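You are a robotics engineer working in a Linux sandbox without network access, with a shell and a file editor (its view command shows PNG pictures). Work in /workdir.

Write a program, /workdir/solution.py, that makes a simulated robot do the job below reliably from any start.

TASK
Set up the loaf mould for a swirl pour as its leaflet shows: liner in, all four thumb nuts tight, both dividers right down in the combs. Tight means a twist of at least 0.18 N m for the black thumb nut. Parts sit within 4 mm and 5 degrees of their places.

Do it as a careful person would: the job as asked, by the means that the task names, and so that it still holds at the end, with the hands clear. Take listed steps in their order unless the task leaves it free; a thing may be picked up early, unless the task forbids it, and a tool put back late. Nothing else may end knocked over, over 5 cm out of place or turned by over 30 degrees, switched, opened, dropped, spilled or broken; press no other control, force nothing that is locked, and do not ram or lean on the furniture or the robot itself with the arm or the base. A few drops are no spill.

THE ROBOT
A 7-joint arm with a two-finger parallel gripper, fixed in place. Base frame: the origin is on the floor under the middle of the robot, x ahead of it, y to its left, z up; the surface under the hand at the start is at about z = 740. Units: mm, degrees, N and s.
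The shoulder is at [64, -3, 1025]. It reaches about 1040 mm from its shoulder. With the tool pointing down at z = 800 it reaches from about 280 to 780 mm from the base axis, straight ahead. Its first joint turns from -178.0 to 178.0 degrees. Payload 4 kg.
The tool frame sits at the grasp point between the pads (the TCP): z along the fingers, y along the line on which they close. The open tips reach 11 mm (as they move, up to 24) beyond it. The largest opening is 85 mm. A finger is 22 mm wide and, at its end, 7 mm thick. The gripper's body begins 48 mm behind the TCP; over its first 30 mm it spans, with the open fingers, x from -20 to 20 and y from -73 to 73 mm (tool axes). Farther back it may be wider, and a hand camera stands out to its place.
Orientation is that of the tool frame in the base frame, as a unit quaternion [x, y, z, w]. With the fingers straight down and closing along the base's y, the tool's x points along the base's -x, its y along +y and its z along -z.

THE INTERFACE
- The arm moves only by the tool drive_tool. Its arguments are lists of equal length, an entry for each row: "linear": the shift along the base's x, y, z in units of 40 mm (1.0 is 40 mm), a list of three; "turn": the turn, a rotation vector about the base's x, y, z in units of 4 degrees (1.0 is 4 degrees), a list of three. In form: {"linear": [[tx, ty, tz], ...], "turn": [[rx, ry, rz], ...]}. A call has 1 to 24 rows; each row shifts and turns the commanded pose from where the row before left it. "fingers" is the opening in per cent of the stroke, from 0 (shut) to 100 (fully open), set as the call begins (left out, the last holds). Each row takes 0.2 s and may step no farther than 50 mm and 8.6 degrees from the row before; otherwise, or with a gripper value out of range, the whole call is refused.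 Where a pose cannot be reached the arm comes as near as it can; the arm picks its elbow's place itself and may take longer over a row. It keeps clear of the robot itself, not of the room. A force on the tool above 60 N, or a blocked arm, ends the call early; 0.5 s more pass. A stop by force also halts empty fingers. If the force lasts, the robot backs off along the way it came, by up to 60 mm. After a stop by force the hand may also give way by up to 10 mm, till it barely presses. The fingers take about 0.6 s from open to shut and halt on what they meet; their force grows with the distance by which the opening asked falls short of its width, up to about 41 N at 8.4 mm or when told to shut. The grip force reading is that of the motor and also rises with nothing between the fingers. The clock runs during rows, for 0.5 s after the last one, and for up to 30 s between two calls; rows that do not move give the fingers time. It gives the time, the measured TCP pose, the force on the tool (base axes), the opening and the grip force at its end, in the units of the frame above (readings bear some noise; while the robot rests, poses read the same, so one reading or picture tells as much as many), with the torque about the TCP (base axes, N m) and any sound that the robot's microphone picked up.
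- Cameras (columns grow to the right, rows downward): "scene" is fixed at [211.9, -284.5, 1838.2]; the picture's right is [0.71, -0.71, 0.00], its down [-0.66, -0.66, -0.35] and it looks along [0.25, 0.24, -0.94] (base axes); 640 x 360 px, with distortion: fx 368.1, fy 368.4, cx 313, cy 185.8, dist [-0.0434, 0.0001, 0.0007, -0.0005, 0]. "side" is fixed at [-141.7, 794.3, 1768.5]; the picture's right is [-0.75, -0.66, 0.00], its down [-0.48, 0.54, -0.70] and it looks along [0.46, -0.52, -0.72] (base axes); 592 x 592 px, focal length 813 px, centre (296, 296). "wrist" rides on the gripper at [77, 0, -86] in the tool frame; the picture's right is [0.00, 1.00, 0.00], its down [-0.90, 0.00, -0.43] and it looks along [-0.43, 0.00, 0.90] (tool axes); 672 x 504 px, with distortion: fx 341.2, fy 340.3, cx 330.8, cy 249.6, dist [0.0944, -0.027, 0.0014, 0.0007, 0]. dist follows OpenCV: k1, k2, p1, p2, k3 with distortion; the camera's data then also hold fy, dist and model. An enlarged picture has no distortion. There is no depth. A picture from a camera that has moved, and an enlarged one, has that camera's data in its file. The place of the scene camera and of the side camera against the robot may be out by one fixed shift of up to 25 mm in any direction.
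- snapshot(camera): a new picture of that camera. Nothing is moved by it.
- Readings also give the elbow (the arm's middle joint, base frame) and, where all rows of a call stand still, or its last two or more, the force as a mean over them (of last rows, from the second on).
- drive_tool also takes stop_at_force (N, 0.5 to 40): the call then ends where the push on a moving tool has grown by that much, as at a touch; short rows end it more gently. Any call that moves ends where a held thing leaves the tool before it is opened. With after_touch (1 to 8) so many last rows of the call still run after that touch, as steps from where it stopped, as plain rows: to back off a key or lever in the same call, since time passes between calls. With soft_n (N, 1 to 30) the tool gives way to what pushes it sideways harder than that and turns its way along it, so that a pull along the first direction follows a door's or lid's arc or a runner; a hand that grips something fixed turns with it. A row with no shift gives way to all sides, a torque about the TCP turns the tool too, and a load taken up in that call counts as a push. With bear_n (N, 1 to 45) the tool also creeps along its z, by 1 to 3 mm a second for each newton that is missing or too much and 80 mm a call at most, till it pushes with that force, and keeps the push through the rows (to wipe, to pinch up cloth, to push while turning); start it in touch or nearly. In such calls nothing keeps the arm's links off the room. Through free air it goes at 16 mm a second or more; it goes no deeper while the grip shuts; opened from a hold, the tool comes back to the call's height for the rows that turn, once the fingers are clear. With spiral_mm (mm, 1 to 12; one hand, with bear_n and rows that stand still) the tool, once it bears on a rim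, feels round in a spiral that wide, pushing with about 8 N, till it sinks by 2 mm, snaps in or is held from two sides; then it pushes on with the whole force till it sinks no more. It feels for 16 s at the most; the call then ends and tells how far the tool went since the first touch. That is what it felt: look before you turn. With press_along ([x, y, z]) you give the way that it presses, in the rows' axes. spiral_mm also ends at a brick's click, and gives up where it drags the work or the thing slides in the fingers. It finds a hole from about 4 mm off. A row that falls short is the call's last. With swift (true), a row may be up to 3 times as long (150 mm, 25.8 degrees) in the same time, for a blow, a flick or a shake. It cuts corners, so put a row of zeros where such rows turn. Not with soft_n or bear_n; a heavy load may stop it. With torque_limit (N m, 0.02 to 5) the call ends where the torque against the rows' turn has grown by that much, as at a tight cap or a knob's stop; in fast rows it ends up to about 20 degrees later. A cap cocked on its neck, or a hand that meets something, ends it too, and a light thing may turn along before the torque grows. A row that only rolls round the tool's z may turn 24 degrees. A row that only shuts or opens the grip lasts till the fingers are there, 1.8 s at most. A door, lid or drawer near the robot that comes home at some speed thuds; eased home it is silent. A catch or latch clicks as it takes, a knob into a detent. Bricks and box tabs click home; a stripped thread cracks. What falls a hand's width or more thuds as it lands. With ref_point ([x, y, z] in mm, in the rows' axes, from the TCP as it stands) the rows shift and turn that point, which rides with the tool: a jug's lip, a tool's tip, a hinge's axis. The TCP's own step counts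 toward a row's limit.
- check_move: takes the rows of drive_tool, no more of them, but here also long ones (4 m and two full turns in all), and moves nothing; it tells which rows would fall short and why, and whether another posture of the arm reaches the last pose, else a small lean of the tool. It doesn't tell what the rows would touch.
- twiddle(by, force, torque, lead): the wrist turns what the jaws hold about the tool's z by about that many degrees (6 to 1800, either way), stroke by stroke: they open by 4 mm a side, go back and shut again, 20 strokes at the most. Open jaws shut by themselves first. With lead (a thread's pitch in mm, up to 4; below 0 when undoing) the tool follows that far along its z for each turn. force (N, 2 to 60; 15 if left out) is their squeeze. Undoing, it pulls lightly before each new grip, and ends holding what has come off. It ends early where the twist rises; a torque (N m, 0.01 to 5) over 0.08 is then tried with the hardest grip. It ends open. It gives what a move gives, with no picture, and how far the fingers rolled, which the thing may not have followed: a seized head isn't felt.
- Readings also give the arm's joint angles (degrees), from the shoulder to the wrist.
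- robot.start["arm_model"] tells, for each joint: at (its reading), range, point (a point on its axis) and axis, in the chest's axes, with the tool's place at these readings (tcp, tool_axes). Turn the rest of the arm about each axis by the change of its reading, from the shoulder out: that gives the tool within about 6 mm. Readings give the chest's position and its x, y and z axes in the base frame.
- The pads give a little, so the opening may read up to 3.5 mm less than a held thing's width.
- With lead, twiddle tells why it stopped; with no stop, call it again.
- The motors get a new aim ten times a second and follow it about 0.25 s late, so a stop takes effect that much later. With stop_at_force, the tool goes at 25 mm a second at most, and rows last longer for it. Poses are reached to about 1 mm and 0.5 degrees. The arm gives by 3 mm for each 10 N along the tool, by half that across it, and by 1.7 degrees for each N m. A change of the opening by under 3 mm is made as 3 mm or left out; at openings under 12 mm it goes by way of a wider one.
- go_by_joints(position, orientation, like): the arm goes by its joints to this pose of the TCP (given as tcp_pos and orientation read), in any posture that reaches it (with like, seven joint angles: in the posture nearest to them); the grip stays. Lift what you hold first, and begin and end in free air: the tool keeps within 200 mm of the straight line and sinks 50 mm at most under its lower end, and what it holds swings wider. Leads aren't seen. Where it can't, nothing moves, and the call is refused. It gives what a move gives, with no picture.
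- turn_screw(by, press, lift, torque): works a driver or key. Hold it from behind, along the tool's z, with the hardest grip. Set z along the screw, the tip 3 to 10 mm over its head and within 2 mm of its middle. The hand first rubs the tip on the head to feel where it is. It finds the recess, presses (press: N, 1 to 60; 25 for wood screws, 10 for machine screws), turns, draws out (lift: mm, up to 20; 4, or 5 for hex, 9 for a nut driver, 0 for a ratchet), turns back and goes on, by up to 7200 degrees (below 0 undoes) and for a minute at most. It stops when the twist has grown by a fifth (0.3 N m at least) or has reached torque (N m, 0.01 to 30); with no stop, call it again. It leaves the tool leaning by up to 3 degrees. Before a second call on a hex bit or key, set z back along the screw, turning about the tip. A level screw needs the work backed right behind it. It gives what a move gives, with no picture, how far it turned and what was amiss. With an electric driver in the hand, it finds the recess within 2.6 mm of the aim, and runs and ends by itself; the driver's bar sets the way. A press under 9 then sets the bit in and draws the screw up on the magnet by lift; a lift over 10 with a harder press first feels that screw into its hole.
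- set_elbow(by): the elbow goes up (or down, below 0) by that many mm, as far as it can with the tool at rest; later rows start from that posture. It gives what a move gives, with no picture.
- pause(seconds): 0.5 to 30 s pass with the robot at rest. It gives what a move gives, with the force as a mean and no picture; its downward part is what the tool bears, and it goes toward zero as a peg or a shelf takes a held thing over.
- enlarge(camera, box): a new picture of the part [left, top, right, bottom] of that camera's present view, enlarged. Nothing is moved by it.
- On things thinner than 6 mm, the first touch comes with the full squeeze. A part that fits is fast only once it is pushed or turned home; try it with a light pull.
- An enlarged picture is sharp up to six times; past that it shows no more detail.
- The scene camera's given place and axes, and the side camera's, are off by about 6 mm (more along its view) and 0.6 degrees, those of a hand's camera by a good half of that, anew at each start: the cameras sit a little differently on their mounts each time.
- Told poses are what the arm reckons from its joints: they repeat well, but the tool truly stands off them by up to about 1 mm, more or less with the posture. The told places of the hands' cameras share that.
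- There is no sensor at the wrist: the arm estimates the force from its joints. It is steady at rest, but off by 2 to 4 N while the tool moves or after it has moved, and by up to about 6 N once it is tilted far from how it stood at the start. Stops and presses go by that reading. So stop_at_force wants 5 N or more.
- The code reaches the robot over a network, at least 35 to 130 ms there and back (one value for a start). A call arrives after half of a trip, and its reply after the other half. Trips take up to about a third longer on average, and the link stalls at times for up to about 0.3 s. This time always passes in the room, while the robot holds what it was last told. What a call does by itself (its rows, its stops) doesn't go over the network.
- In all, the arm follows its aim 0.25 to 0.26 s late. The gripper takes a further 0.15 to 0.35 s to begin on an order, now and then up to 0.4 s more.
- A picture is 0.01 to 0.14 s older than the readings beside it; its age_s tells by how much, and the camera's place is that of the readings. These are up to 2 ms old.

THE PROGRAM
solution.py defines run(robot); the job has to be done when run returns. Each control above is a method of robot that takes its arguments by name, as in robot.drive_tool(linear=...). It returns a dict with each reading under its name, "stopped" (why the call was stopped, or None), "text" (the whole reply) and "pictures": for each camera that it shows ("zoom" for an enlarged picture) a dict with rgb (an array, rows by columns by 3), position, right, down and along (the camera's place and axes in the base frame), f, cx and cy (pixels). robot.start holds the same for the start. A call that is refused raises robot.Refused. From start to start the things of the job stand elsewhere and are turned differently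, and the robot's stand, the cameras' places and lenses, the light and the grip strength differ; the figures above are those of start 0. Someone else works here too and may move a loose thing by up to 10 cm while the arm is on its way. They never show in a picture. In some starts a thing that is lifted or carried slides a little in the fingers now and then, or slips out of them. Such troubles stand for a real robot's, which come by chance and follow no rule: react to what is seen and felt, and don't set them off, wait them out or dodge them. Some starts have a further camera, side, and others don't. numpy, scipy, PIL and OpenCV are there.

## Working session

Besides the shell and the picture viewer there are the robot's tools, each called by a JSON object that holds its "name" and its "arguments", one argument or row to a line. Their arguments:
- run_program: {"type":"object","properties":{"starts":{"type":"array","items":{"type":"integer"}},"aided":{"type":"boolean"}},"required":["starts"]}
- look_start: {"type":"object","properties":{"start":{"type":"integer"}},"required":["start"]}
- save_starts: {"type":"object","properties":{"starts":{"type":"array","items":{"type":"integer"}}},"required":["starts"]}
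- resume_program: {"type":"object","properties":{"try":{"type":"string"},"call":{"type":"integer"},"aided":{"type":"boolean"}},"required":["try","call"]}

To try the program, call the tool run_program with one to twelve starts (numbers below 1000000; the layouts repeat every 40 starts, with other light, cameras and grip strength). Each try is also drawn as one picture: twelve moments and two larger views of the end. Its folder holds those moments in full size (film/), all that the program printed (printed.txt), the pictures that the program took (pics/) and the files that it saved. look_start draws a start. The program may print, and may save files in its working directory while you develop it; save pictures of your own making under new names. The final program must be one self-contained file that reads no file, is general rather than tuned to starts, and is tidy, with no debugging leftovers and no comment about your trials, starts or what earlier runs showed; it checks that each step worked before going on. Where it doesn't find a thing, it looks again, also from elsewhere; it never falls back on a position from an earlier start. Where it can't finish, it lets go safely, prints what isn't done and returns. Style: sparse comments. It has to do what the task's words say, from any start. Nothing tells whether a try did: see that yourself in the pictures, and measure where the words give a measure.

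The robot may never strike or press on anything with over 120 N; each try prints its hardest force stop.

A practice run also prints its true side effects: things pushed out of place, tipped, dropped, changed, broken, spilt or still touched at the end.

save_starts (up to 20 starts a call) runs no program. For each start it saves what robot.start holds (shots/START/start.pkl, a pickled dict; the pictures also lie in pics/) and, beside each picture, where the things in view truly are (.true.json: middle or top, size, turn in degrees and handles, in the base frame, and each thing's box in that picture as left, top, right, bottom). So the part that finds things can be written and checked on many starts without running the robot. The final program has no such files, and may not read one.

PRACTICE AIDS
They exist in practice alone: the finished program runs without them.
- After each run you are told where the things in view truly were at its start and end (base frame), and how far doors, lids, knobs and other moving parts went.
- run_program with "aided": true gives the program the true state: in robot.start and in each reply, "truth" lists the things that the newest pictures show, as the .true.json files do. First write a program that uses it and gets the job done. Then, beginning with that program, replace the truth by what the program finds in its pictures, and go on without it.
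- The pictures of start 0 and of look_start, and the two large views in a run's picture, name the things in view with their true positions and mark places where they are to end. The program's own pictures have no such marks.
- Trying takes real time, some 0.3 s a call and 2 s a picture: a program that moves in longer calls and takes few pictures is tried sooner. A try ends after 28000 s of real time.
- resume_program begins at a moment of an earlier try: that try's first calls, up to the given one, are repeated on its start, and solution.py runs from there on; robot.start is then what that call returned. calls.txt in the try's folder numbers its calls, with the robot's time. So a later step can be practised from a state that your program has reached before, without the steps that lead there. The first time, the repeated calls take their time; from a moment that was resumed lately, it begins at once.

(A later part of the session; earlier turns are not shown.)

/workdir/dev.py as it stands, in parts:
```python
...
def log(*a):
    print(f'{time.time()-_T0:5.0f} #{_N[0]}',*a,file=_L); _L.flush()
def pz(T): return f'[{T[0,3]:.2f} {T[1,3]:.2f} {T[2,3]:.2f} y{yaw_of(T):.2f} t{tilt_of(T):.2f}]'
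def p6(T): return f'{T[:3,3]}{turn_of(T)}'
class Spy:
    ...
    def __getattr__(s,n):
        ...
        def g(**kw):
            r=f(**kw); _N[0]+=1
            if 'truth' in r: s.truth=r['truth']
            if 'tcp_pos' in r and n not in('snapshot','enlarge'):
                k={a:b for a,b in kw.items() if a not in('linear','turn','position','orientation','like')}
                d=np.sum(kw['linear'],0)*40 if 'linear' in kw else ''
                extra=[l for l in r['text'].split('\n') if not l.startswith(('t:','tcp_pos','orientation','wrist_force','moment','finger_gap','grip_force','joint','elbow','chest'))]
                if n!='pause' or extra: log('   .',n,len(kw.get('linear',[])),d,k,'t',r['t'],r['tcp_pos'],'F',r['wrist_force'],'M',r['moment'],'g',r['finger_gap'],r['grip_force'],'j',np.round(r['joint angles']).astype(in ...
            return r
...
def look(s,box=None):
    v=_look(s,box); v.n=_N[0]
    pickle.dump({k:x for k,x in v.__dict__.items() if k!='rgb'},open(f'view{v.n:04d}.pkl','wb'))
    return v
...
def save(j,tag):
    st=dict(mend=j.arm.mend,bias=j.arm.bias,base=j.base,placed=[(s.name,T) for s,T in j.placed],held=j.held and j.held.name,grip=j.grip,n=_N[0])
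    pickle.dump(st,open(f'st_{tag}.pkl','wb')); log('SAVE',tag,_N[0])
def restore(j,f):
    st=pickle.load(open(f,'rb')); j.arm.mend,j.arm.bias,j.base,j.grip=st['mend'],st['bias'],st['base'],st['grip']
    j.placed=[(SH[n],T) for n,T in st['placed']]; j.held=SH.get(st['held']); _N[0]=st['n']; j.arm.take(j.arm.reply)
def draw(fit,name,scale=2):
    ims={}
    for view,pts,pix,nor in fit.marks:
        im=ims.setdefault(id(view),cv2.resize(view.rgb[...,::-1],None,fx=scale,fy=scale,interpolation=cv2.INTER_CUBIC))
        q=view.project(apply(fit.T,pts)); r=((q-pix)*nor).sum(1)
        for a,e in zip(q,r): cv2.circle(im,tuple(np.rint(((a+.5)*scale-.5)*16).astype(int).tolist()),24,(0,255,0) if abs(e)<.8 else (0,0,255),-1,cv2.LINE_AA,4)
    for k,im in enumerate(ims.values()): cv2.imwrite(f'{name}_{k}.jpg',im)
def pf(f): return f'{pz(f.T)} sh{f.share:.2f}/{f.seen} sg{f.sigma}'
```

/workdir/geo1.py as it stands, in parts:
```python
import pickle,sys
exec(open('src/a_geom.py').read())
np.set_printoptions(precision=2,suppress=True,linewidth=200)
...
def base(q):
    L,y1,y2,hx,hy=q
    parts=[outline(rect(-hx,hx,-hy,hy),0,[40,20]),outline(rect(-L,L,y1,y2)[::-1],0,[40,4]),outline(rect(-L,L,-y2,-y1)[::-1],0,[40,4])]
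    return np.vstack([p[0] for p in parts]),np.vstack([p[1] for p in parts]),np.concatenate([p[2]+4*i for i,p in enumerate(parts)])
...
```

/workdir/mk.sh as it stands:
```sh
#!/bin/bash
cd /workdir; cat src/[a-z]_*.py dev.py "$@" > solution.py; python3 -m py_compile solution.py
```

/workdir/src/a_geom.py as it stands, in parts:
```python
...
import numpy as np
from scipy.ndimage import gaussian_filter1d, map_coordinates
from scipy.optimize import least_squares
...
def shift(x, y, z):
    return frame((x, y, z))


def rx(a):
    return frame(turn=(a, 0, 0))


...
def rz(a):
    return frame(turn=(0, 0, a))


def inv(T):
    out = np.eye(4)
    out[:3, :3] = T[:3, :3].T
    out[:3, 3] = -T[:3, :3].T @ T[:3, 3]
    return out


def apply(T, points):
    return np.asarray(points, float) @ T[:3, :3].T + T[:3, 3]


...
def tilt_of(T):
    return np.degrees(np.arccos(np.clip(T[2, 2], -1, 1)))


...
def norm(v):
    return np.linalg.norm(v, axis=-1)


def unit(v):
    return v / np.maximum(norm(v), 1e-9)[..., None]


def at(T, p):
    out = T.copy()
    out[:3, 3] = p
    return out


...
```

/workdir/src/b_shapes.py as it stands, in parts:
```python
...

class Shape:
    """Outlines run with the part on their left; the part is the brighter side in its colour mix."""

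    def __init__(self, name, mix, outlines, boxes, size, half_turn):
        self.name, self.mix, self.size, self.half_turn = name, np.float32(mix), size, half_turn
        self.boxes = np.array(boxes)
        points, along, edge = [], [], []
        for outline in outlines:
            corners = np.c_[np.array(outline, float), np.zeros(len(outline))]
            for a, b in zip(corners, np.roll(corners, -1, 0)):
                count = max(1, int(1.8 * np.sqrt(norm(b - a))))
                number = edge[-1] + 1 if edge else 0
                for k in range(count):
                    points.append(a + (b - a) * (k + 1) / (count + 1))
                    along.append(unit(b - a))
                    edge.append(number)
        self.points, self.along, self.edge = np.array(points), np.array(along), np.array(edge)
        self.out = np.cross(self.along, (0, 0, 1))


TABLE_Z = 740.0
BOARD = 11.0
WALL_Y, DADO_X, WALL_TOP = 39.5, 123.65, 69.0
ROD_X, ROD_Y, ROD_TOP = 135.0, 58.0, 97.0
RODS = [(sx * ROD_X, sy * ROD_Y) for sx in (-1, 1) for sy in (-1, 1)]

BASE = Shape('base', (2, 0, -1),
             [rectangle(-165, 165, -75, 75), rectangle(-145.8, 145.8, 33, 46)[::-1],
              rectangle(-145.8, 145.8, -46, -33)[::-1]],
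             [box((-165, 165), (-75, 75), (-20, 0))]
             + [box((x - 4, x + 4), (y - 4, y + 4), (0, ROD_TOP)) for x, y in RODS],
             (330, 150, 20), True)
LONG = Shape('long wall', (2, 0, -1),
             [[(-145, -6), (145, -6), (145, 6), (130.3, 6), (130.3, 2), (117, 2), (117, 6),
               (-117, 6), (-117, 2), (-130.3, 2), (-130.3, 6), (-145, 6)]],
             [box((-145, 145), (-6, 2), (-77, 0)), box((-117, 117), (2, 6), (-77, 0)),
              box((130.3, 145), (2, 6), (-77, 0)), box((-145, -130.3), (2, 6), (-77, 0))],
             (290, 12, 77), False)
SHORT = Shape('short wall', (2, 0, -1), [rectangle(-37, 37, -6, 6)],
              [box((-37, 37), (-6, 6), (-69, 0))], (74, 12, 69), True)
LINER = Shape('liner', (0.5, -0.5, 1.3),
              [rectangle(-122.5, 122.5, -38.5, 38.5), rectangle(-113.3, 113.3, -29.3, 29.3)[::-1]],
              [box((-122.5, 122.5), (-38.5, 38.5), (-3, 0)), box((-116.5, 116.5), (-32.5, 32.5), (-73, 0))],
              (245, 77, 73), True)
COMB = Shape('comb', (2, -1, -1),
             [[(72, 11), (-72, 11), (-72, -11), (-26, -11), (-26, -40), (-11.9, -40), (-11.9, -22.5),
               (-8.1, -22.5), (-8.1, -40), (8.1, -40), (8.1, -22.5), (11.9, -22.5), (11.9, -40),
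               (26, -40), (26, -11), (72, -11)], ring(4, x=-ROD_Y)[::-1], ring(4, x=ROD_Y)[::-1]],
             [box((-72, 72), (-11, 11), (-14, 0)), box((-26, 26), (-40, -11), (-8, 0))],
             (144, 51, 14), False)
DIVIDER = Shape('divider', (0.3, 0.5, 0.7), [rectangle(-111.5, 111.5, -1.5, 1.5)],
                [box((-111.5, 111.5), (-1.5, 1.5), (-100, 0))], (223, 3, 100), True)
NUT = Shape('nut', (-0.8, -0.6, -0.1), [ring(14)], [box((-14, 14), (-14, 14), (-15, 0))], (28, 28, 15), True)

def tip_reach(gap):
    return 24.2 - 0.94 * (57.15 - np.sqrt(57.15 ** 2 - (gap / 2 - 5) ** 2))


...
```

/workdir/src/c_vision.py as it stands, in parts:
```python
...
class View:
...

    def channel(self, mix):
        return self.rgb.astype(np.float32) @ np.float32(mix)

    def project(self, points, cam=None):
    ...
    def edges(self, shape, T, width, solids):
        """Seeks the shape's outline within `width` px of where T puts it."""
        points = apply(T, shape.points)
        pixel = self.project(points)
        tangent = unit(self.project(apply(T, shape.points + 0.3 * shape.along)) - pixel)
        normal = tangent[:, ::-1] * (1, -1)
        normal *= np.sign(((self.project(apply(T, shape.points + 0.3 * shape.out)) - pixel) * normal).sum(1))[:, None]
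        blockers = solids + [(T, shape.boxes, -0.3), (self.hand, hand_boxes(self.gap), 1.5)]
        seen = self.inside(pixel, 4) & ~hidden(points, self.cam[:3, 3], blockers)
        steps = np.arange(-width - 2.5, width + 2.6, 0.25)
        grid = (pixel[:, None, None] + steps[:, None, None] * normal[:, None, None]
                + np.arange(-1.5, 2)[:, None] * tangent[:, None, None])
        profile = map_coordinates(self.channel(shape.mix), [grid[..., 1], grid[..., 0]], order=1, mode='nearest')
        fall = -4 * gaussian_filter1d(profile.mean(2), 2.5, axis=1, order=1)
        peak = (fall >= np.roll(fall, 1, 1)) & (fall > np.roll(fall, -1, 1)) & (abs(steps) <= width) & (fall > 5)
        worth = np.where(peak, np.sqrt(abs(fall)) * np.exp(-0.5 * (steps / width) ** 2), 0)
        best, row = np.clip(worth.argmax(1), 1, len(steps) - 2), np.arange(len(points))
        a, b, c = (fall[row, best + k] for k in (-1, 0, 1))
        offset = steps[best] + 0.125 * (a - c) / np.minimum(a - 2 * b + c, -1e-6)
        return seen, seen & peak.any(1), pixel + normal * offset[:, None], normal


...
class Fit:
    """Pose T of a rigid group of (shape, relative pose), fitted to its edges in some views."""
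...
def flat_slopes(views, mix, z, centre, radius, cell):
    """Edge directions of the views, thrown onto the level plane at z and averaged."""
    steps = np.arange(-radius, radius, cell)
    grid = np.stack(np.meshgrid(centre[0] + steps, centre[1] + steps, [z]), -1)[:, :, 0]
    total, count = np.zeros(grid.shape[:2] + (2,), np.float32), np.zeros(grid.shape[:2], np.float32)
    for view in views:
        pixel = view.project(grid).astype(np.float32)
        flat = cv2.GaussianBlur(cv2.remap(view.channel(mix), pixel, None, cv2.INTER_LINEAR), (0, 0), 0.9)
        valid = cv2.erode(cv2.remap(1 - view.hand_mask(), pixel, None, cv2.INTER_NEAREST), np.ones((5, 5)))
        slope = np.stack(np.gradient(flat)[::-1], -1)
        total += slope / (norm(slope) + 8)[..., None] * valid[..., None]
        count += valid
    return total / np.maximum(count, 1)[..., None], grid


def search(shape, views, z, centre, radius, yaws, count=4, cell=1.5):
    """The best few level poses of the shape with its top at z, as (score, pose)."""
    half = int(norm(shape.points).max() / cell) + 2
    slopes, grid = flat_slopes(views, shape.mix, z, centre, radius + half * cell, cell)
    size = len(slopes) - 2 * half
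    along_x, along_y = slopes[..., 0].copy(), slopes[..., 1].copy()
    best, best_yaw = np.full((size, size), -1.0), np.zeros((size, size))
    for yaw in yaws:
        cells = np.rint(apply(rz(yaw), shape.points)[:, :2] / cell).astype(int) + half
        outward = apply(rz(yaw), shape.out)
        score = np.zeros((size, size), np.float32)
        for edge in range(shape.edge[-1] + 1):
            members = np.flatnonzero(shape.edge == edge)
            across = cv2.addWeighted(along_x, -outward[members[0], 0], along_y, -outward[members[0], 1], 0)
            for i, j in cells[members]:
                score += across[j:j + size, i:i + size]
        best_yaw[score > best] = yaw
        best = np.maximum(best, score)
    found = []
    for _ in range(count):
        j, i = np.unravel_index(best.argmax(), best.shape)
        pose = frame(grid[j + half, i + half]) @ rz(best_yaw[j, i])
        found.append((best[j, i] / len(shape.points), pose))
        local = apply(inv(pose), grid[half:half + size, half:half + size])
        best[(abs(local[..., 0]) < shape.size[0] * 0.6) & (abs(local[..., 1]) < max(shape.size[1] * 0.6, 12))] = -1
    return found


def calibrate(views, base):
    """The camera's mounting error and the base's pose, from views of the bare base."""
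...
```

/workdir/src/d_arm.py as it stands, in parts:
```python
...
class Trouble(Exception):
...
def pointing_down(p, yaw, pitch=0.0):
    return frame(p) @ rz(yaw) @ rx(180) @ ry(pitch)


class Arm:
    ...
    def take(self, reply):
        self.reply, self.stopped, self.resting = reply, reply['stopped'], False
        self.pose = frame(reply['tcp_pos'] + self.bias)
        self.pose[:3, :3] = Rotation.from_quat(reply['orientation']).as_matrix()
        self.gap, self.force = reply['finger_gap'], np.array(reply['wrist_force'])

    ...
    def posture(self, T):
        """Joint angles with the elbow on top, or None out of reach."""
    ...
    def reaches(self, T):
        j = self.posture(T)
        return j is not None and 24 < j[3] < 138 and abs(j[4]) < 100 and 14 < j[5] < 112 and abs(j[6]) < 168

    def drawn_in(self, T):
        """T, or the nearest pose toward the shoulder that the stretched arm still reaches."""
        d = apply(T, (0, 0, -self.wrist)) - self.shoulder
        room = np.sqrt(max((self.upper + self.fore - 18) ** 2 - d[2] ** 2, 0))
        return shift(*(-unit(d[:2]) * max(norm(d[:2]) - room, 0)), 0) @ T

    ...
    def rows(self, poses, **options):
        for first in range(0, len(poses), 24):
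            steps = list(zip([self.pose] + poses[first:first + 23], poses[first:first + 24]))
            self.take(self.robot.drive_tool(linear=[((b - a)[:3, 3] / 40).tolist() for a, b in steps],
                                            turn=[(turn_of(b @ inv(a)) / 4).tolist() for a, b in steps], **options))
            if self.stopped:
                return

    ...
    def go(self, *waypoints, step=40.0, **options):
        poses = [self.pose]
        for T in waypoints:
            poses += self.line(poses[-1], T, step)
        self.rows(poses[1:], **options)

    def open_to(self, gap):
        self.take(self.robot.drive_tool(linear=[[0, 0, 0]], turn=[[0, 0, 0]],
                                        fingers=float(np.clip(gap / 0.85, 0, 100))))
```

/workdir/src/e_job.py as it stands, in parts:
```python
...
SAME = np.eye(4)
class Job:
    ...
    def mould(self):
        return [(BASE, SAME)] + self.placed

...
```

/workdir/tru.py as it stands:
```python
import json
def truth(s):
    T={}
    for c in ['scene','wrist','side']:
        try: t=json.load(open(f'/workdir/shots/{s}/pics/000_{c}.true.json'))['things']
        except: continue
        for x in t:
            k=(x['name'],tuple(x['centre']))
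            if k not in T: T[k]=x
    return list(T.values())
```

View /workdir/v/m1.png

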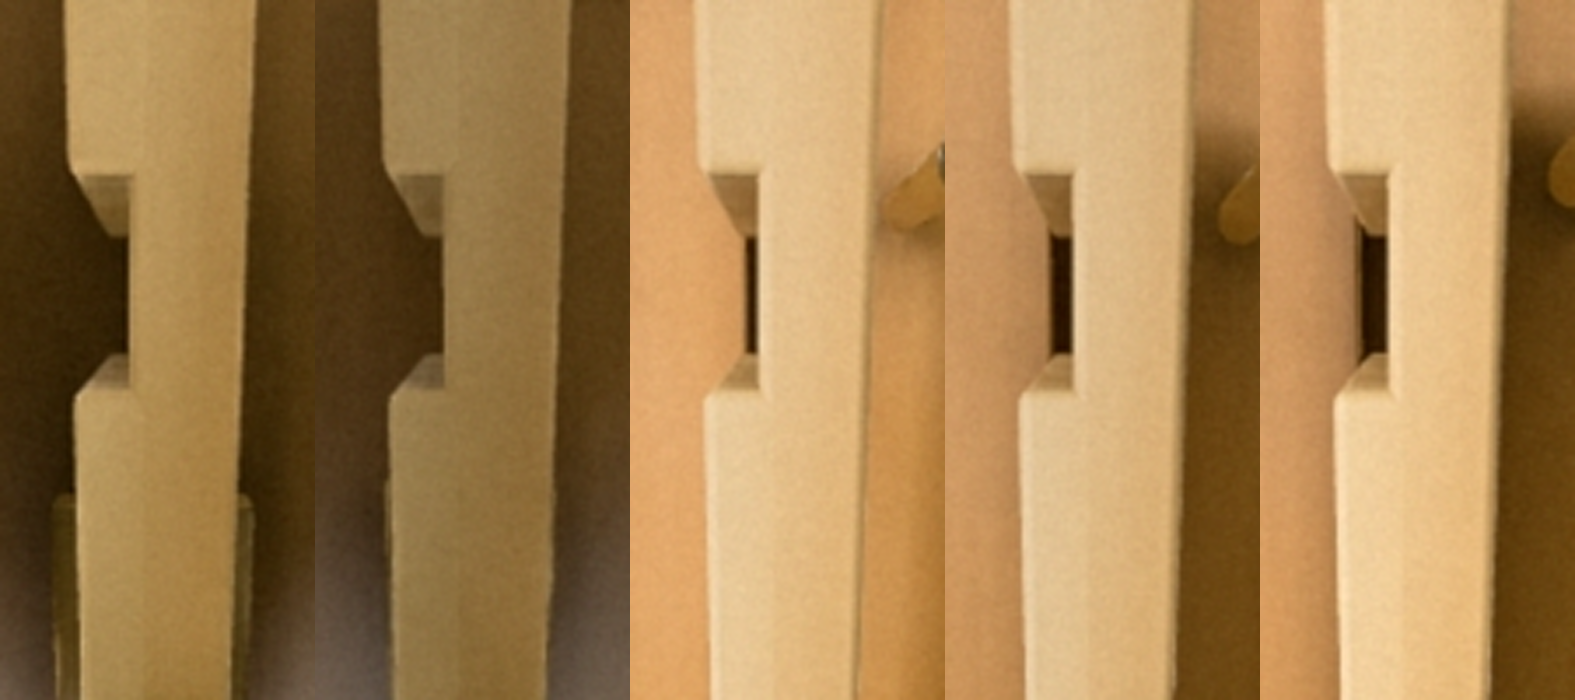

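```bash
cd /workdir && python3 - <<'E'
import re
s=open('src/b_shapes.py').read()
a=s.index('class Shape:'); b=s.index('TABLE_Z =')
s=s[:a]+'''class Shape:
    """Outlines run with the part on their left; it outshines its surroundings in one of its colour mixes."""

    def __init__(self, name, mixes, outlines, boxes, size, levels=(0,)):
        self.name, self.mixes, self.outlines, self.size = name, np.float32(mixes), outlines, size
        self.boxes = np.array(boxes)
        points, along, edge = [], [], []
        for corners in [np.c_[np.array(o, float), np.full(len(o), z)] for o in outlines for z in levels]:
            for a, b in zip(corners, np.roll(corners, -1, 0)):
                count = max(1, int(1.8 * np.sqrt(norm(b - a))))
                number = edge[-1] + 1 if edge else 0
                for k in range(count):
                    points.append(a + (b - a) * (k + 1) / (count + 1))
                    along.append(unit(b - a))
                    edge.append(number)
        self.points, self.along, self.edge = np.array(points), np.array(along), np.array(edge)
        self.out = np.cross(self.along, (0, 0, 1))

    def with_foot(self):
        """The same upright slab with its lower edges too, against any background."""
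        return Shape(self.name, ANY, self.outlines, self.boxes, self.size, (0, -self.size[2]))


ANY = [(0.7, 0.7, 0.7), (-0.7, -0.7, -0.7), (1.5, 0, -1.5), (-1.5, 0, 1.5)]
PINE = [(2, 0, -1), (0, 0.8, 0.8)]
'''+s[b:]
s=s.replace("'base', (2, 0, -1)","'base', [(2, 0, -1)]").replace("wall', (2, 0, -1)","wall', PINE").replace("(0.5, -0.5, 1.3)","[(0.5, -0.5, 1.3)]").replace("'comb', (2, -1, -1)","'comb', [(2, -1, -1)]").replace("(0.3, 0.5, 0.7)","[(0.3, 0.5, 0.7)]").replace("(-0.8, -0.6, -0.1)","[(-0.8, -0.6, -0.1)]")
s=re.sub(r'\), (True|False)\)\n',r'))\n',s)
open('src/b_shapes.py','w').write(s)
s=open('src/c_vision.py').read()
s=s.replace('''        profile = map_coordinates(self.channel(shape.mix), [grid[..., 1], grid[..., 0]], order=1, mode='nearest')
        fall = -4 * gaussian_filter1d(profile.mean(2), 2.5, axis=1, order=1)
''','''        profile = self.colours(grid).mean(2) @ shape.mixes.T
        fall = (-4 * gaussian_filter1d(profile, 2.5, axis=1, order=1)).max(2)
''').replace('''    def channel(self, mix):
        return self.rgb.astype(np.float32) @ np.float32(mix)
''','''    def colours(self, pixels):
        flat = pixels.reshape(len(pixels), -1, 2).astype(np.float32)
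        rgb = cv2.remap(self.rgb.astype(np.float32), flat, None, cv2.INTER_LINEAR, borderMode=cv2.BORDER_REPLICATE)
        return rgb.reshape(*pixels.shape[:-1], 3)
''').replace("cv2.remap(view.channel(mix), pixel, None, cv2.INTER_LINEAR)","view.colours(pixel) @ mix").replace("shape.mix, z","shape.mixes[0], z")
open('src/c_vision.py','w').write(s)
s=open('src/a_geom.py').read().replace(', map_coordinates','');open('src/a_geom.py','w').write(s)
s=open('dev.py').read()
s=s.replace("if n!='pause' or extra: log('   .',n,len(kw.get('linear',[])),d,k,","extra=[l for l in extra if not l.startswith('mean force')]\n                if n!='pause' or extra: log('   .',n[:5],len(kw.get('linear',[])),d,k,")
open('dev.py','w').write(s)
E
cat > e7.py <<'E'
def run(robot):
    robot=Spy(robot); j=Job(robot); a=j.arm; restore(j,'/workdir/runs/009_start0/st_hover.pkl')
    G=shift(45,0,4)@rx(180); F=LONG.with_foot()
    def both(tag):
        v=a.look(); f=Fit([(F,SAME)],v.hand@inv(G),[v],(3,.3,3,.1,2,.2),widths=(12,6,3,2)); draw(f,tag); j.grip=inv(v.hand)@f.T
        g=Fit(j.mould(),j.base,[v],(3,3,.5,.05,.05,1),[(f.T,LONG.boxes,1)]); j.base=g.T
        log(tag,'grip',p6(rx(180)@j.grip),f'{f.share:.2f}/{f.seen}',f.sigma,'base',pz(g.T),f'{g.share:.2f}','REL',p6(inv(g.T@shift(0,-39.5,69))@f.T))
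    both('s')
    for k,e in enumerate([(0,1.2,0),(1.8,0,0),(0,0,.6),(-1.5,-1.5,-.5),(1,2,.4),(0,0,0),(0,0,0),(0,0,0)]):
        R=j.base@shift(0,-39.5,69)@shift(e[0],e[1],0)@rz(e[2])
        a.go(shift(0,0,14)@R@inv(j.grip)); a.go(shift(0,0,-2)@R@inv(j.grip),stop_at_force=8,step=4); log('ERR',e); both(f'd{k}')
        if (inv(j.base)@a.pose@j.grip)[2,3]>71.5:
            a.rows([a.pose]*3,bear_n=12,spiral_mm=3); both(f'w{k}')
        a.go(shift(0,0,16)@a.pose,step=5)
E
./mk.sh e7.py; grep -n "^63\|^ *63" runs/009_start0/calls.txt | head -3
```

```text
63:63 81.9 s snapshot
```

{"name": "resume_program", "arguments": {
  "try": "009_start0",
  "call": 63,
  "aided": true
}}

```text
start 0: the program ran to its end; ended at 162 s after 54 calls; force stops 0; side effects: lm side1 is still touched; picture: runs/010_start0/film.png
truly, at the start (base frame, mm): grooved mould base middle [476.0, -32.0, 798.0], turned -95.0 degrees; purple mould liner middle [452.0, -275.0, 787.0], turned -90.0 degrees; long mould wall middle [419.0, 380.0, 789.0], turned 1.0 degrees; short mould wall middle [356.0, 186.0, 785.0], turned -89.0 degrees; red comb clamp middle [369.0, -373.0, 758.0], turned -90.0 degrees; swirl divider middle [420.0, 284.0, 801.0], turned 1.0 degrees; long mould wall middle [419.0, 330.0, 789.0], turned 1.0 degrees; short mould wall middle [486.0, 188.0, 785.0], turned -89.0 degrees; red comb clamp middle [535.0, -373.0, 758.0], turned -90.0 degrees; swirl divider middle [420.0, 239.0, 801.0], turned 1.0 degrees; black thumb nut middle [364.0, -438.0, 758.0], turned -76.0 degrees; black thumb nut middle [417.0, -447.0, 758.0], turned 0.0 degrees; black thumb nut middle [499.0, -483.0, 752.0], turned 162.0 degrees; black thumb nut middle [558.0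, -487.0, 750.0], turned -63.0 degrees; slotted parts board middle [420.0, 282.0, 753.0], turned -89.0 degrees
truly, at the end (base frame, mm): grooved mould base middle [473.0, -31.0, 798.0], turned -95.0 degrees; purple mould liner middle [452.0, -275.0, 787.0], turned -90.0 degrees; long mould wall middle [419.0, 380.0, 789.0], turned 1.0 degrees; short mould wall middle [356.0, 186.0, 785.0], turned -89.0 degrees; red comb clamp middle [369.0, -373.0, 758.0], turned -90.0 degrees; swirl divider middle [420.0, 284.0, 801.0], turned 1.0 degrees; long mould wall middle [513.0, -34.0, 805.0], turned 85.0 degrees; short mould wall middle [486.0, 188.0, 785.0], turned -89.0 degrees; red comb clamp middle [535.0, -373.0, 758.0], turned -90.0 degrees; swirl divider middle [420.0, 239.0, 801.0], turned 1.0 degrees; black thumb nut middle [364.0, -438.0, 758.0], turned -76.0 degrees; black thumb nut middle [417.0, -447.0, 758.0], turned 0.0 degrees; black thumb nut middle [499.0, -483.0, 752.0], turned 162.0 degrees; black thumb nut middle [558.0, -487.0, 750.0], turned -63.0 degrees; slotted parts board middle [420.0, 282.0, 753.0], turned -89.0 degrees; loaf mould leaflet middle [749.0, 263.0, 873.0], turned -84.0 degrees
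```

```bash
cd /workdir && cut -c1-420 runs/010_start0/log.txt | grep -v "{} t" | sed 's/ j \[[^]]*\]//'
```

```text
   78 #65 s grip [-44.32   0.07  -4.55][-0.    0.39 -0.02] 0.97/37 [0.08 0.17 0.71 0.1  0.12 0.09] base [476.50 -31.92 760.27 y84.51 t0.09] 1.00 REL [-0.07 -0.18 13.7 ][-0.21 -1.75  0.26]
   81 #67    . drive 4 [ -0.62   0.43 -15.55] {'stop_at_force': 8} t 85.5 [518.6, 8.9, 833.0] F [0.8, 0.2, -0.5] M [-0.03, -0.36, 0.08] g 12.0 40.9 
   81 #67 ERR (0, 1.2, 0)
   84 #69 d0 grip [-44.28   0.08  -4.09][-0.    0.55  0.08] 0.97/37 [0.08 0.16 0.67 0.1  0.11 0.08] base [476.50 -32.02 760.25 y84.49 t0.09] 0.99 REL [-0.16  1.13 -0.64][-0.38  0.    0.02]
   91 #72    . drive 4 [  0.46   0.13 -15.66] {'stop_at_force': 8} t 90.5 [520.4, 11.2, 841.1] F [-0.8, 1.3, 0.2] M [-0.16, 0.0, -0.11] g 12.0 40.7 stopped in row 4: the force on the tool changed by as much as was asked; the commanded pose now lies on the row's line, as far along as the tool got stopped in row 4: the force on the tool changed by as much as was asked; the commanded pose
   91 #72 ERR (1.8, 0, 0)
   94 #74 d1 grip [-44.31   0.09  -4.26][-0.    0.41  0.02] 1.00/37 [0.08 0.16 0.66 0.1  0.12 0.08] base [475.45 -32.07 760.11 y84.59 t0.10] 0.99 REL [ 2.33 -1.68  7.09][ 0.05 -0.06 -0.25]
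  106 #75    . drive 3 [0. 0. 0.] {'bear_n': 12, 'spiral_mm': 3} t 98.2 [517.3, 10.0, 832.9] F [0.4, -0.1, 0.0] M [-0.32, -0.07, 0.0] g 12.0 40.6 stopped in row 3: it sank and bears again, or is held from two sides; the commanded pose is now the measured one the tool went since the first touch: [-3.4, -1.2, -8.2] stopped in row 3: it sank and bears again, or is held from two sides; the
  109 #77 w1 grip [-44.4    0.07  -3.93][-0.    0.37 -0.04] 0.97/37 [0.07 0.16 0.66 0.1  0.12 0.08] base [475.02 -31.86 760.33 y84.63 t0.10] 0.96 REL [ 0.43  0.62 -0.67][-0.46 -0.04  0.12]
  115 #80    . drive 4 [ -0.06  -0.15 -15.36] {'stop_at_force': 8} t 103.3 [517.6, 9.1, 840.6] F [-2.1, 1.4, 0.0] M [-0.32, -0.21, -0.02] g 12.0 40.7 stopped in row 4: the force on the tool changed by as much as was asked; the commanded pose now lies on the row's line, as far along as the tool got stopped in row 4: the force on the tool changed by as much as was asked; the commanded po
  115 #80 ERR (0, 0, 0.6)
  118 #82 d2 grip [-44.4    0.06  -4.07][-0.    0.29 -0.04] 0.97/37 [0.07 0.16 0.67 0.1  0.12 0.08] base [474.94 -31.66 760.41 y84.65 t0.10] 1.00 REL [ 0.12 -0.09  6.84][ 0.17 -0.15  0.55]
  123 #83    . drive 3 [0. 0. 0.] {'bear_n': 12, 'spiral_mm': 3} t 107.1 [518.3, 9.7, 832.8] F [-1.4, 1.1, -0.7] M [-0.18, -0.25, 0.05] g 12.0 40.6 stopped in row 3: it sank and bears again, or is held from two sides; the commanded pose is now the measured one the tool went since the first touch: [0.7, 0.4, -7.7] stopped in row 3: it sank and bears again, or is held from two sides; the
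  126 #85 w2 grip [-44.39   0.07  -4.1 ][-0.    0.2  -0.03] 0.97/37 [0.07 0.16 0.67 0.1  0.12 0.08] base [475.17 -31.65 760.31 y84.66 t0.10] 0.97 REL [ 0.51 -0.41 -0.86][ 0.37  0.01 -0.08]
  132 #88    . drive 4 [  0.49  -0.53 -15.63] {'stop_at_force': 8} t 112.2 [520.4, 7.8, 840.7] F [-0.4, 1.2, 1.3] M [-0.54, 0.03, -0.06] g 12.0 41.1 stopped in row 4: the force on the tool changed by as much as was asked; the commanded pose now lies on the row's line, as far along as the tool got stopped in row 4: the force on the tool changed by as much as was asked; the commanded pos
  132 #88 ERR (-1.5, -1.5, -0.5)
  135 #90 d3 grip [-44.5    0.07  -3.85][-0.   -0.01 -0.01] 0.95/37 [0.08 0.16 0.68 0.1  0.13 0.08] base [475.13 -31.57 760.27 y84.65 t0.11] 1.00 REL [-1.45 -1.98  7.46][-0.05 -0.04 -0.54]
  147 #91    . drive 3 [0. 0. 0.] {'bear_n': 12, 'spiral_mm': 3} t 119.9 [517.4, 8.7, 832.3] F [-1.5, 1.6, 2.0] M [-0.4, -0.28, -0.1] g 12.0 40.8 stopped in row 3: it sank and bears again, or is held from two sides; the commanded pose is now the measured one the tool went since the first touch: [-2.8, 0.8, -8.2] stopped in row 3: it sank and bears again, or is held from two sides; the 
  150 #93 w3 grip [-44.5    0.08  -3.58][-0.    0.01 -0.07] 0.97/37 [0.07 0.16 0.67 0.1  0.13 0.08] base [474.54 -31.74 760.11 y84.68 t0.12] 0.96 REL [-0.91  0.15 -0.47][-0.22 -0.    0.17]
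  156 #96    . drive 4 [  0.36  -0.21 -15.43] {'stop_at_force': 8} t 124.9 [516.3, 11.1, 840.3] F [-0.7, 0.9, -0.8] M [0.12, -0.16, 0.07] g 12.0 41.3 stopped in row 4: the force on the tool changed by as much as was asked; the commanded pose now lies on the row's line, as far along as the tool got stopped in row 4: the force on the tool changed by as much as was asked; the commanded po
  156 #96 ERR (1, 2, 0.4)
  159 #98 d4 grip [-44.5    0.05  -3.68][-0.   -0.06 -0.05] 0.97/37 [0.07 0.16 0.67 0.1  0.13 0.08] base [474.68 -31.47 760.36 y84.73 t0.12] 0.99 REL [1.31 1.44 7.4 ][ 0.02 -0.    0.08]
  191 #99    . drive 3 [0. 0. 0.] {'bear_n': 12, 'spiral_mm': 3} t 143.4 [518.2, 14.4, 836.8] F [-1.0, -3.2, 5.5] M [0.1, 0.07, 0.36] g 12.0 40.7  the tool went since the first touch: [1.8, 3.4, -3.4]
  194 #101 w4 grip [-45.1    0.03  -3.8 ][-0.   -1.84  0.24] 1.00/35 [0.07 0.16 0.64 0.1  0.14 0.08] base [474.06 -31.35 760.32 y84.79 t0.12] 1.00 REL [ 4.06 -0.31  4.  ][ 0.37 -1.55 -0.31]
  201 #104    . drive 5 [  0.17  -1.02 -16.11] {'stop_at_force': 8} t 149.1 [517.1, 10.2, 831.5] F [-0.5, 1.4, 2.7] M [-0.38, 0.2, -0.02] g 12.0 40.7 stopped in row 5: the force on the tool changed by as much as was asked; the commanded pose now lies on the row's line, as far along as the tool got stopped in row 5: the force on the tool changed by as much as was asked; the commanded po
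  201 #104 ERR (0, 0, 0)
  204 #106 d5 grip [-45.13   0.02  -4.14][-0.   -1.88  0.07] 0.97/37 [0.07 0.16 0.64 0.1  0.12 0.08] base [473.65 -31.50 760.24 y84.87 t0.13] 0.97 REL [-0.55 -0.28 -0.39][ 0.11  0.06 -0.17]
  211 #109    . drive 4 [  1.04  -0.12 -14.77] {'stop_at_force': 8} t 154.1 [517.0, 10.7, 831.5] F [-0.2, -0.2, 2.3] M [0.35, 0.03, 0.22] g 12.0 40.6 
  211 #109 ERR (0, 0, 0)
  214 #111 d6 grip [-45.13   0.05  -4.12][-0.   -1.86 -0.01] 1.00/37 [0.07 0.16 0.63 0.1  0.12 0.08] base [473.65 -31.19 760.23 y84.80 t0.13] 0.99 REL [-0.22 -0.3  -0.44][0.06 0.05 0.13]
  220 #114    . drive 5 [ -0.38   0.24 -16.12] {'stop_at_force': 8} t 159.2 [516.7, 10.6, 831.3] F [-0.6, 0.2, 2.3] M [0.18, -0.15, 0.11] g 12.0 40.8 
  220 #114 ERR (0, 0, 0)
  224 #116 d7 grip [-45.12   0.03  -4.07][-0.   -1.91  0.02] 1.00/37 [0.07 0.16 0.62 0.1  0.12 0.08] base [473.63 -31.26 760.26 y84.80 t0.13] 0.99 REL [-0.12  0.02 -0.38][-0.    0.07 -0.08]
```

```bash
cd /workdir && python3 - <<'E'
from tru import truth
import numpy as np
for s in range(40):
    T=truth(s); o=[]
    for x in T:
        c=x['centre']; r=np.hypot(c[0]-60,c[1])
        if 'comb' in x['name'] and (r>700 or abs(abs(x['yaw'])-90)>12 or x['tilt']>0 or c[2]!=758): o.append(f"C({c[0]:.0f},{c[1]:.0f},{c[2]:.0f}) y{x['yaw']:.0f} t{x['tilt']} r{r:.0f}")
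        if 'liner' in x['name'] and (abs(abs(x['yaw'])-90)>12 or x['tilt']>0 or c[2]!=787): o.append(f"L({c[0]:.0f},{c[1]:.0f},{c[2]:.0f}) y{x['yaw']:.0f} t{x['tilt']} r{r:.0f}")
    n=[f"{x['tilt']}/{x['centre'][2]:.0f}"+('!' if np.hypot(x['centre'][0]-60,x['centre'][1])>715 else '') for x in T if 'nut' in x['name']]
    print(s,*o,'|',*n)
E
```

```text
0 | 0/758 0/758 60/752 33/750
1 C(656,-372,758) y-90 t0 r703 | 58/753 24/750 0/758! 0/758!
2 | 0/758 0/758 0/758 0/758
3 | 0/758 0/758 24/749! 0/758!
4 | 23/749 0/758 0/758 0/758!
5 C(635,-473,758) y-90 t0 r745 | 0/758 0/758! 0/758! 0/758!
6 C(632,-485,758) y88 t0 r750 | 0/758 0/758 0/758! 0/758!
7 | 0/758 0/758 0/758 0/758!
8 | 0/758 0/758 0/758 0/758!
9 C(635,-430,758) y-87 t0 r718 | 0/758 0/758 0/758! 0/758!
10 | 0/758 0/758 0/758 0/758
11 | 0/758 0/758 0/758 0/758!
12 | 0/758 0/758 26/750 22/749!
13 | 0/758 0/758 0/758 0/758
14 | 23/750 0/758 0/758 0/758
15 C(647,-476,758) y-93 t0 r756 | 0/758 0/758 60/752! 0/758!
16 | 90/753 0/758 25/750! 24/750!
17 C(616,-480,758) y-91 t0 r735 | 0/758 0/758 0/758! 0/758!
18 | 90/753 0/758 0/758 0/758!
19 | 37/750 0/758 0/758 0/758
20 | 26/750 22/749 0/758 0/758!
21 | 180/747 0/758 0/758 90/753!
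22 C(675,-542,758) y179 t0 r820 | 0/758 0/758 0/758! 0/758!
23 C(423,-517,758) y70 t0 r632 C(590,-524,758) y-93 t0 r745 | 0/758 0/758! 0/758! 0/758!
24 C(641,-422,758) y-92 t0 r718 | 0/758 0/758 0/758! 0/758!
25 C(604,-461,758) y-91 t0 r713 | 180/747 0/758 0/758 24/749!
26 C(585,-473,758) y-90 t0 r707 | 0/758 0/758 23/750! 0/758!
27 C(662,-407,758) y-96 t0 r727 | 0/758 0/758 0/758! 0/758!
28 C(569,-532,758) y-87 t0 r736 | 0/758 0/758! 0/758! 0/758!
29 C(628,-427,758) y-93 t0 r711 | 0/758 52/752! 0/758! 0/758!
30 | 0/758 24/750 57/752 0/758
31 | 0/758 0/758 0/758 90/753!
32 C(685,-373,758) y-90 t0 r728 | 0/758 59/752 0/758! 22/750!
33 | 0/758 0/758 0/758 0/758
34 C(425,-474,758) y104 t0 r598 C(607,-492,758) y-91 t0 r736 | 0/758 0/758 0/758! 0/758!
35 C(403,-305,758) y-177 t0 r459 | 0/758 0/758 0/758 0/758!
36 | 0/758 25/750 0/758 0/758
37 C(633,-415,758) y-87 t0 r707 | 0/758 23/750! 0/758! 0/758!
38 C(695,-430,758) y-94 t0 r767 | 0/758 0/758 0/758! 0/758!
39 | 28/750 0/758 29/750 0/758
```

```bash
cd /workdir && cat > src/e_job.py <<'E'

# ---------------------------------------------------------------- the job

CLEAR_Z = 885.0
SAME = np.eye(4)
LEFT, MIDDLE, RIGHT = (470, 260), (450, -60), (450, -390)


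class Way:
    """How a kind of part is taken and set in."""

    def __init__(self, side, point, width, depth, opening, entry, slab=False, pitches=(0,), turns=(0, 180)):
        self.side, self.point, self.width, self.depth, self.opening = side, point, width, depth, opening
        self.entry, self.slab, self.pitches, self.turns = entry, slab, pitches, turns

    def grasps(self):
        for pitch in self.pitches:
            lean = np.radians(abs(pitch))
            height = tip_reach(self.width) * np.cos(lean) + 11 * np.sin(lean) - self.depth
            for flip in (0, 180):
                yield shift(0, self.point[1], 0) @ rz(flip) @ pointing_down((self.point[0], 0, height), 0, pitch)


WAYS = {LONG: Way(LEFT, (45, 0), 12, 20, 24, 8, slab=True, turns=(0,)),
        SHORT: Way(LEFT, (0, 0), 12, 20, 24, 69, slab=True),
        LINER: Way(RIGHT, (30, 0), 77, 8, 85, 69),
        COMB: Way(RIGHT, (0, -14.5), 51, 11, 66, 28, pitches=(0, -10, 10, -20, 20, -30, 30), turns=(0,)),
        DIVIDER: Way(LEFT, (45, 0), 3, 15, 16, 80, slab=True)}


class Job:
    def __init__(self, robot):
        self.robot, self.arm = robot, Arm(robot)
        self.base, self.placed = None, []
        self.held, self.grip = None, SAME

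    def mould(self):
        return [(BASE, SAME)] + self.placed

    def solids(self):
        return [(self.base @ rel, shape.boxes, 0.0) for shape, rel in self.mould()]

    def travel(self, T):
        arm = self.arm
        z = CLEAR_Z + (self.held.size[2] if self.held else 25)
        up, over = [arm.drawn_in(at(P, (*P[:2, 3], max(P[2, 3], z)))) for P in (arm.pose, T)]
        if self.held:
            arm.go(up, over, T)
        else:
            if norm((up - arm.pose)[:3, 3]) > 5:
                arm.go(up)
            arm.swing(over)
            if norm((T - arm.pose)[:3, 3]) > 3:
                arm.go(T)

    def survey(self):
        arm = self.arm
        arm.go(at(arm.pose, (*arm.pose[:2, 3], 1100)))
        self.travel(pointing_down((*MIDDLE, 1150), 0, 25.5))
        views = [arm.look()]
        _, base = search(BASE, views, TABLE_Z + 20, (500, -60), 250, np.arange(0, 180, 1.5), 1)[0]
        base = Fit([(BASE, SAME)], base, views, (5, 5, 5, .3, .3, 2)).T
        for lift, yaw, pitch in ((190, 90, 0), (190, 0, 0), (190, -90, 0), (150, -90, 25), (150, 90, 25)):
            self.travel(arm.drawn_in(pointing_down(base[:3, 3] + (0, 0, lift), yaw, pitch)))
            views.append(arm.look())
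        arm.mend, self.base, quality = calibrate(views, base)
        log('cal', p6(arm.mend), pz(self.base), quality)

    def find(self, shape):
        way = WAYS[shape]
        for x, y in (way.side, (way.side[0] + 90, way.side[1]), MIDDLE):
            self.travel(self.arm.drawn_in(pointing_down((x, y, 1100), 0, 25.5)))
            view = self.arm.look()
            found = []
            yaws = np.arange(0, 360 / len(way.turns), 1.5)
            for score, T in search(shape, [view], TABLE_Z + BOARD + shape.size[2], (x + 50, y), 260, yaws, 5):
                fit = Fit([(shape, SAME)], T, [view], (3, 3, 1.5, .3, .3, 1.5), self.solids())
                log('  cand', shape.name, f'{score:.2f}', pf(fit))
                if fit.share > 0.7 and score > 0.25 and (abs(apply(inv(self.base), T[:3, 3])[:2]) > (165, 75)).any():
                    found.append((score * fit.share ** 3, fit.T))
            if found:
                return max(found, key=lambda f: f[0])[1]
        raise Trouble(f'no {shape.name} in sight')

    def plan(self, shape, T, place):
        arm, way = self.arm, WAYS[shape]
        options = []
        for grasp in way.grasps():
            for turn in way.turns:
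                poses = [T @ grasp, self.base @ place @ rz(turn) @ grasp]
                if all(arm.reaches(P) and arm.reaches(shift(0, 0, 40) @ P) for P in poses):
                    cost = sum(abs(arm.posture(P)[6]) for P in poses) + 30 * tilt_of(grasp @ rx(180))
                    options.append((cost, grasp, rz(turn)))
        if not options:
            raise Trouble(f'the {shape.name} is out of reach')
        return min(options, key=lambda o: o[0])[1:]

    def fetch(self, shape, place):
        arm, way = self.arm, WAYS[shape]
        for _ in range(4):
            T = self.find(shape)
            grasp, turn = self.plan(shape, T, place)
            self.travel(arm.drawn_in(shift(0, 0, 70) @ T @ grasp))
            fit = Fit([(shape, SAME)], T, [arm.look()], (3, 3, 1.5, .3, .3, 1), self.solids(), (10, 4, 2, 1.5))
            log('hover', shape.name, pf(fit)); draw(fit, f'f{_N[0]}')
            if fit.share < 0.7:
                continue
            T = fit.T
            arm.go(shift(0, 0, way.depth + 10) @ T @ grasp, fingers=way.opening / 0.85)
            arm.go(T @ grasp, stop_at_force=10)
            if not arm.stopped:
                arm.open_to(0)
                if abs(arm.gap - way.width) < 4:
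                    self.held, self.grip = shape, inv(grasp)
                    arm.go(shift(0, 0, 30) @ arm.pose, step=10)
                    return turn
                arm.open_to(way.opening)
            arm.go(shift(0, 0, 50) @ arm.pose, fingers=way.opening / 0.85)
        raise Trouble(f'could not take the {shape.name}')

    def size_up(self):
        """Looks at the held part and the mould; gives the part's pose in the mould."""
        view, shape, way = self.arm.look(), self.held, WAYS[self.held]
        seen = shape.with_foot() if way.slab else shape
        part = Fit([(seen, SAME)], view.hand @ self.grip, [view], (2, .3, 2, .1, 1.5, .2), widths=(10, 5, 3, 2))
        self.grip = inv(view.hand) @ part.T
        mould = Fit(self.mould(), self.base, [view], (3, 3, .5, .05, .05, 1), [(part.T, shape.boxes, 1)])
        self.base = mould.T
        log('size', shape.name, 'grip', p6(rx(180) @ self.grip), f'{part.share:.2f}/{part.seen}', part.sigma, 'base', pf(mould))
        draw(part, f'h{_N[0]}'); draw(mould, f'm{_N[0]}')
        return inv(self.base) @ part.T

    def above(self, place, height):
        return self.base @ shift(0, 0, height) @ place @ inv(self.grip)

    def height(self, place):
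        return (inv(self.base) @ self.arm.pose @ self.grip)[2, 3] - place[2, 3]

    def set_in(self, place):
        arm, way = self.arm, WAYS[self.held]
        self.travel(self.above(place, way.entry + 35))
        for _ in range(5):
            self.size_up()
            arm.go(self.above(place, way.entry + 6), step=15)
            log('REL', p6(inv(place) @ self.size_up()))
            arm.go(self.above(place, way.entry + 4))
            arm.go(self.above(place, -2), stop_at_force=8, step=4)
            log('height', self.height(place))
            if self.height(place) > way.rest + 2:
                arm.rows([arm.pose] * 3, bear_n=12, spiral_mm=3)
                log('height', self.height(place))
            if self.height(place) < way.rest + 2:
                return
            arm.go(shift(0, 0, way.entry + 20 - self.height(place)) @ arm.pose, step=15)
        raise Trouble(f'the {self.held.name} does not go in')

    def let_go(self, place):
        arm, shape = self.arm, self.held
        arm.open_to(WAYS[shape].opening)
        self.held = None
        arm.go(shift(0, 0, 30) @ arm.pose, step=15)
        arm.go(arm.drawn_in(shift(0, 0, 60) @ arm.pose), fingers=100)
        view = arm.look()
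        self.base = Fit(self.mould(), self.base, [view], (3, 3, .5, .05, .05, 1), [(self.base @ place, shape.boxes, 1)]).T
        fit = Fit([(shape, SAME)], self.base @ place, [view], (1.5, 1.5, 2, .3, .5, .5), self.solids())
        log('placed', shape.name, p6(inv(self.base @ place) @ fit.T), pf(fit)); draw(fit, f'p{_N[0]}')
        self.placed.append((shape, inv(self.base) @ fit.T))

    def fit_part(self, shape, place):
        place = place @ self.fetch(shape, place)
        save(self, f'held{len(self.placed)}')
        self.set_in(place)
        self.let_go(place)
        save(self, f'done{len(self.placed)}')

    def spanning(self, shape, local, near, z):
        """The level place whose x runs between the two points of the placed shapes that lie nearest to `near`."""
        points = np.concatenate([apply(rel, local) for s, rel in self.placed if s is shape])
        a, b = (points[norm(points[:, :2] - n).argmin()] for n in near)
        return shift(*(a + b)[:2] / 2, z) @ rz(np.degrees(np.arctan2(*(b - a)[1::-1])))

    def steps(self):
        for side in (-1, 1):
            yield LONG, shift(0, side * WALL_Y, WALL_TOP) @ rz(90 + 90 * side)
        for end in (-1, 1):
            yield SHORT, self.spanning(LONG, [(-DADO_X, 2, 0), (DADO_X, 2, 0)],
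                                       [(end * DADO_X, -WALL_Y), (end * DADO_X, WALL_Y)], WALL_TOP)
        yield LINER, shift(0, 0, LINER.size[2])
        for end in (-1, 1):
            yield COMB, shift(end * ROD_X, 0, WALL_TOP + 14) @ rz(-90 * end)
        for side in (-1, 1):
            yield DIVIDER, self.spanning(COMB, [(-10, -28, 0), (10, -28, 0)],
                                         [(-107, 10 * side), (107, 10 * side)], 103)
E
python3 - <<'E'
s=open('/workdir/src/d_arm.py').read()
s=s.replace('''    def open_to(self''','''    def swing(self, T):
        """A free move by the joints, which also brings the elbow back on top."""
        try:
            self.take(self.robot.go_by_joints(position=T[:3, 3].tolist(), like=self.posture(T).tolist(),
                                              orientation=Rotation.from_matrix(T[:3, :3]).as_quat().tolist()))
        except self.robot.Refused as e:
            log('REFUSED', e)
            self.go(T)

    def open_to(self''')
open('/workdir/src/d_arm.py','w').write(s)
s=open('/workdir/dev.py').read()
s=s.replace("r['stopped'] or '',*extra)","*[e[:60] for e in extra])").replace("'F',r['wrist_force'],'M',r['moment'],","'F',*r['wrist_force'],'M',*r['moment'],").replace("'t',r['t'],r['tcp_pos']","'t',r['t'],'p',*r['tcp_pos']").replace("'j',np.round(r['joint angles']).astype(int)","'j',*np.round(r['joint angles']).astype(int)")
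open('/workdir/dev.py','w').write(s)
s=open('/workdir/src/e_job.py').read()
s=s.replace("pitches=(0,), turns=(0, 180)):","pitches=(0,), turns=(0, 180), rest=0):\n        self.rest = rest").replace("77, 8, 85, 69)","77, 8, 85, 69, rest=4)")
open('/workdir/src/e_job.py','w').write(s)
E
cat > e8.py <<'E'
def run(robot):
    robot=Spy(robot); j=Job(robot); a=j.arm
    if os.path.exists('/workdir/resume.pkl'): restore(j,'/workdir/resume.pkl')
    else: j.survey(); save(j,'done0')
    try:
        for k,(shape,place) in enumerate(j.steps()):
            if k>=len(j.placed): j.fit_part(shape,place)
    except Trouble as e: log('TROUBLE',e); print(e)
E
./mk.sh e8.py
```

```text
(no output)
```

{"name": "run_program", "arguments": {
  "starts": [0],
  "aided": true
}}

```text
start 0: the program ran to its end; ended at 230 s after 124 calls; force stops 0; side effects: none; picture: runs/011_start0/film.png
truly, at the start (base frame, mm): grooved mould base middle [476.0, -32.0, 798.0], turned -95.0 degrees; purple mould liner middle [452.0, -275.0, 787.0], turned -90.0 degrees; long mould wall middle [419.0, 380.0, 789.0], turned 1.0 degrees; short mould wall middle [356.0, 186.0, 785.0], turned -89.0 degrees; red comb clamp middle [369.0, -373.0, 758.0], turned -90.0 degrees; swirl divider middle [420.0, 284.0, 801.0], turned 1.0 degrees; long mould wall middle [419.0, 330.0, 789.0], turned 1.0 degrees; short mould wall middle [486.0, 188.0, 785.0], turned -89.0 degrees; red comb clamp middle [535.0, -373.0, 758.0], turned -90.0 degrees; swirl divider middle [420.0, 239.0, 801.0], turned 1.0 degrees; black thumb nut middle [364.0, -438.0, 758.0], turned -76.0 degrees; black thumb nut middle [417.0, -447.0, 758.0], turned 0.0 degrees; black thumb nut middle [499.0,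 -483.0, 752.0], turned 162.0 degrees; black thumb nut middle [558.0, -487.0, 750.0], turned -63.0 degrees; slotted parts board middle [420.0, 282.0, 753.0], turned -89.0 degrees
truly, at the end (base frame, mm): grooved mould base middle [476.0, -32.0, 798.0], turned -95.0 degrees; purple mould liner middle [452.0, -275.0, 787.0], turned -90.0 degrees; long mould wall middle [437.0, -28.0, 790.0], turned -95.0 degrees; short mould wall middle [356.0, 186.0, 785.0], turned -89.0 degrees; red comb clamp middle [369.0, -373.0, 758.0], turned -90.0 degrees; swirl divider middle [420.0, 284.0, 801.0], turned 1.0 degrees; long mould wall middle [516.0, -36.0, 790.0], turned 85.0 degrees; short mould wall middle [465.0, -155.0, 794.0], turned -95.0 degrees; red comb clamp middle [535.0, -373.0, 758.0], turned -90.0 degrees; swirl divider middle [420.0, 239.0, 801.0], turned 1.0 degrees; black thumb nut middle [364.0, -438.0, 758.0], turned -76.0 degrees; black thumb nut middle [417.0, -447.0, 758.0], turned 0.0 degrees; black thumb nut middle [499.0, -483.0, 752.0], turned 162.0 degrees; black thumb nut middle [558.0, -487.0, 750.0], turned -63.0 degrees; loaf mould leaflet middle [749.0, 263.0, 873.0], turned -84.0 degrees; slotted parts board middle [420.0, 282.0, 753.0], turned -89.0 degrees
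could not take the short wall
```

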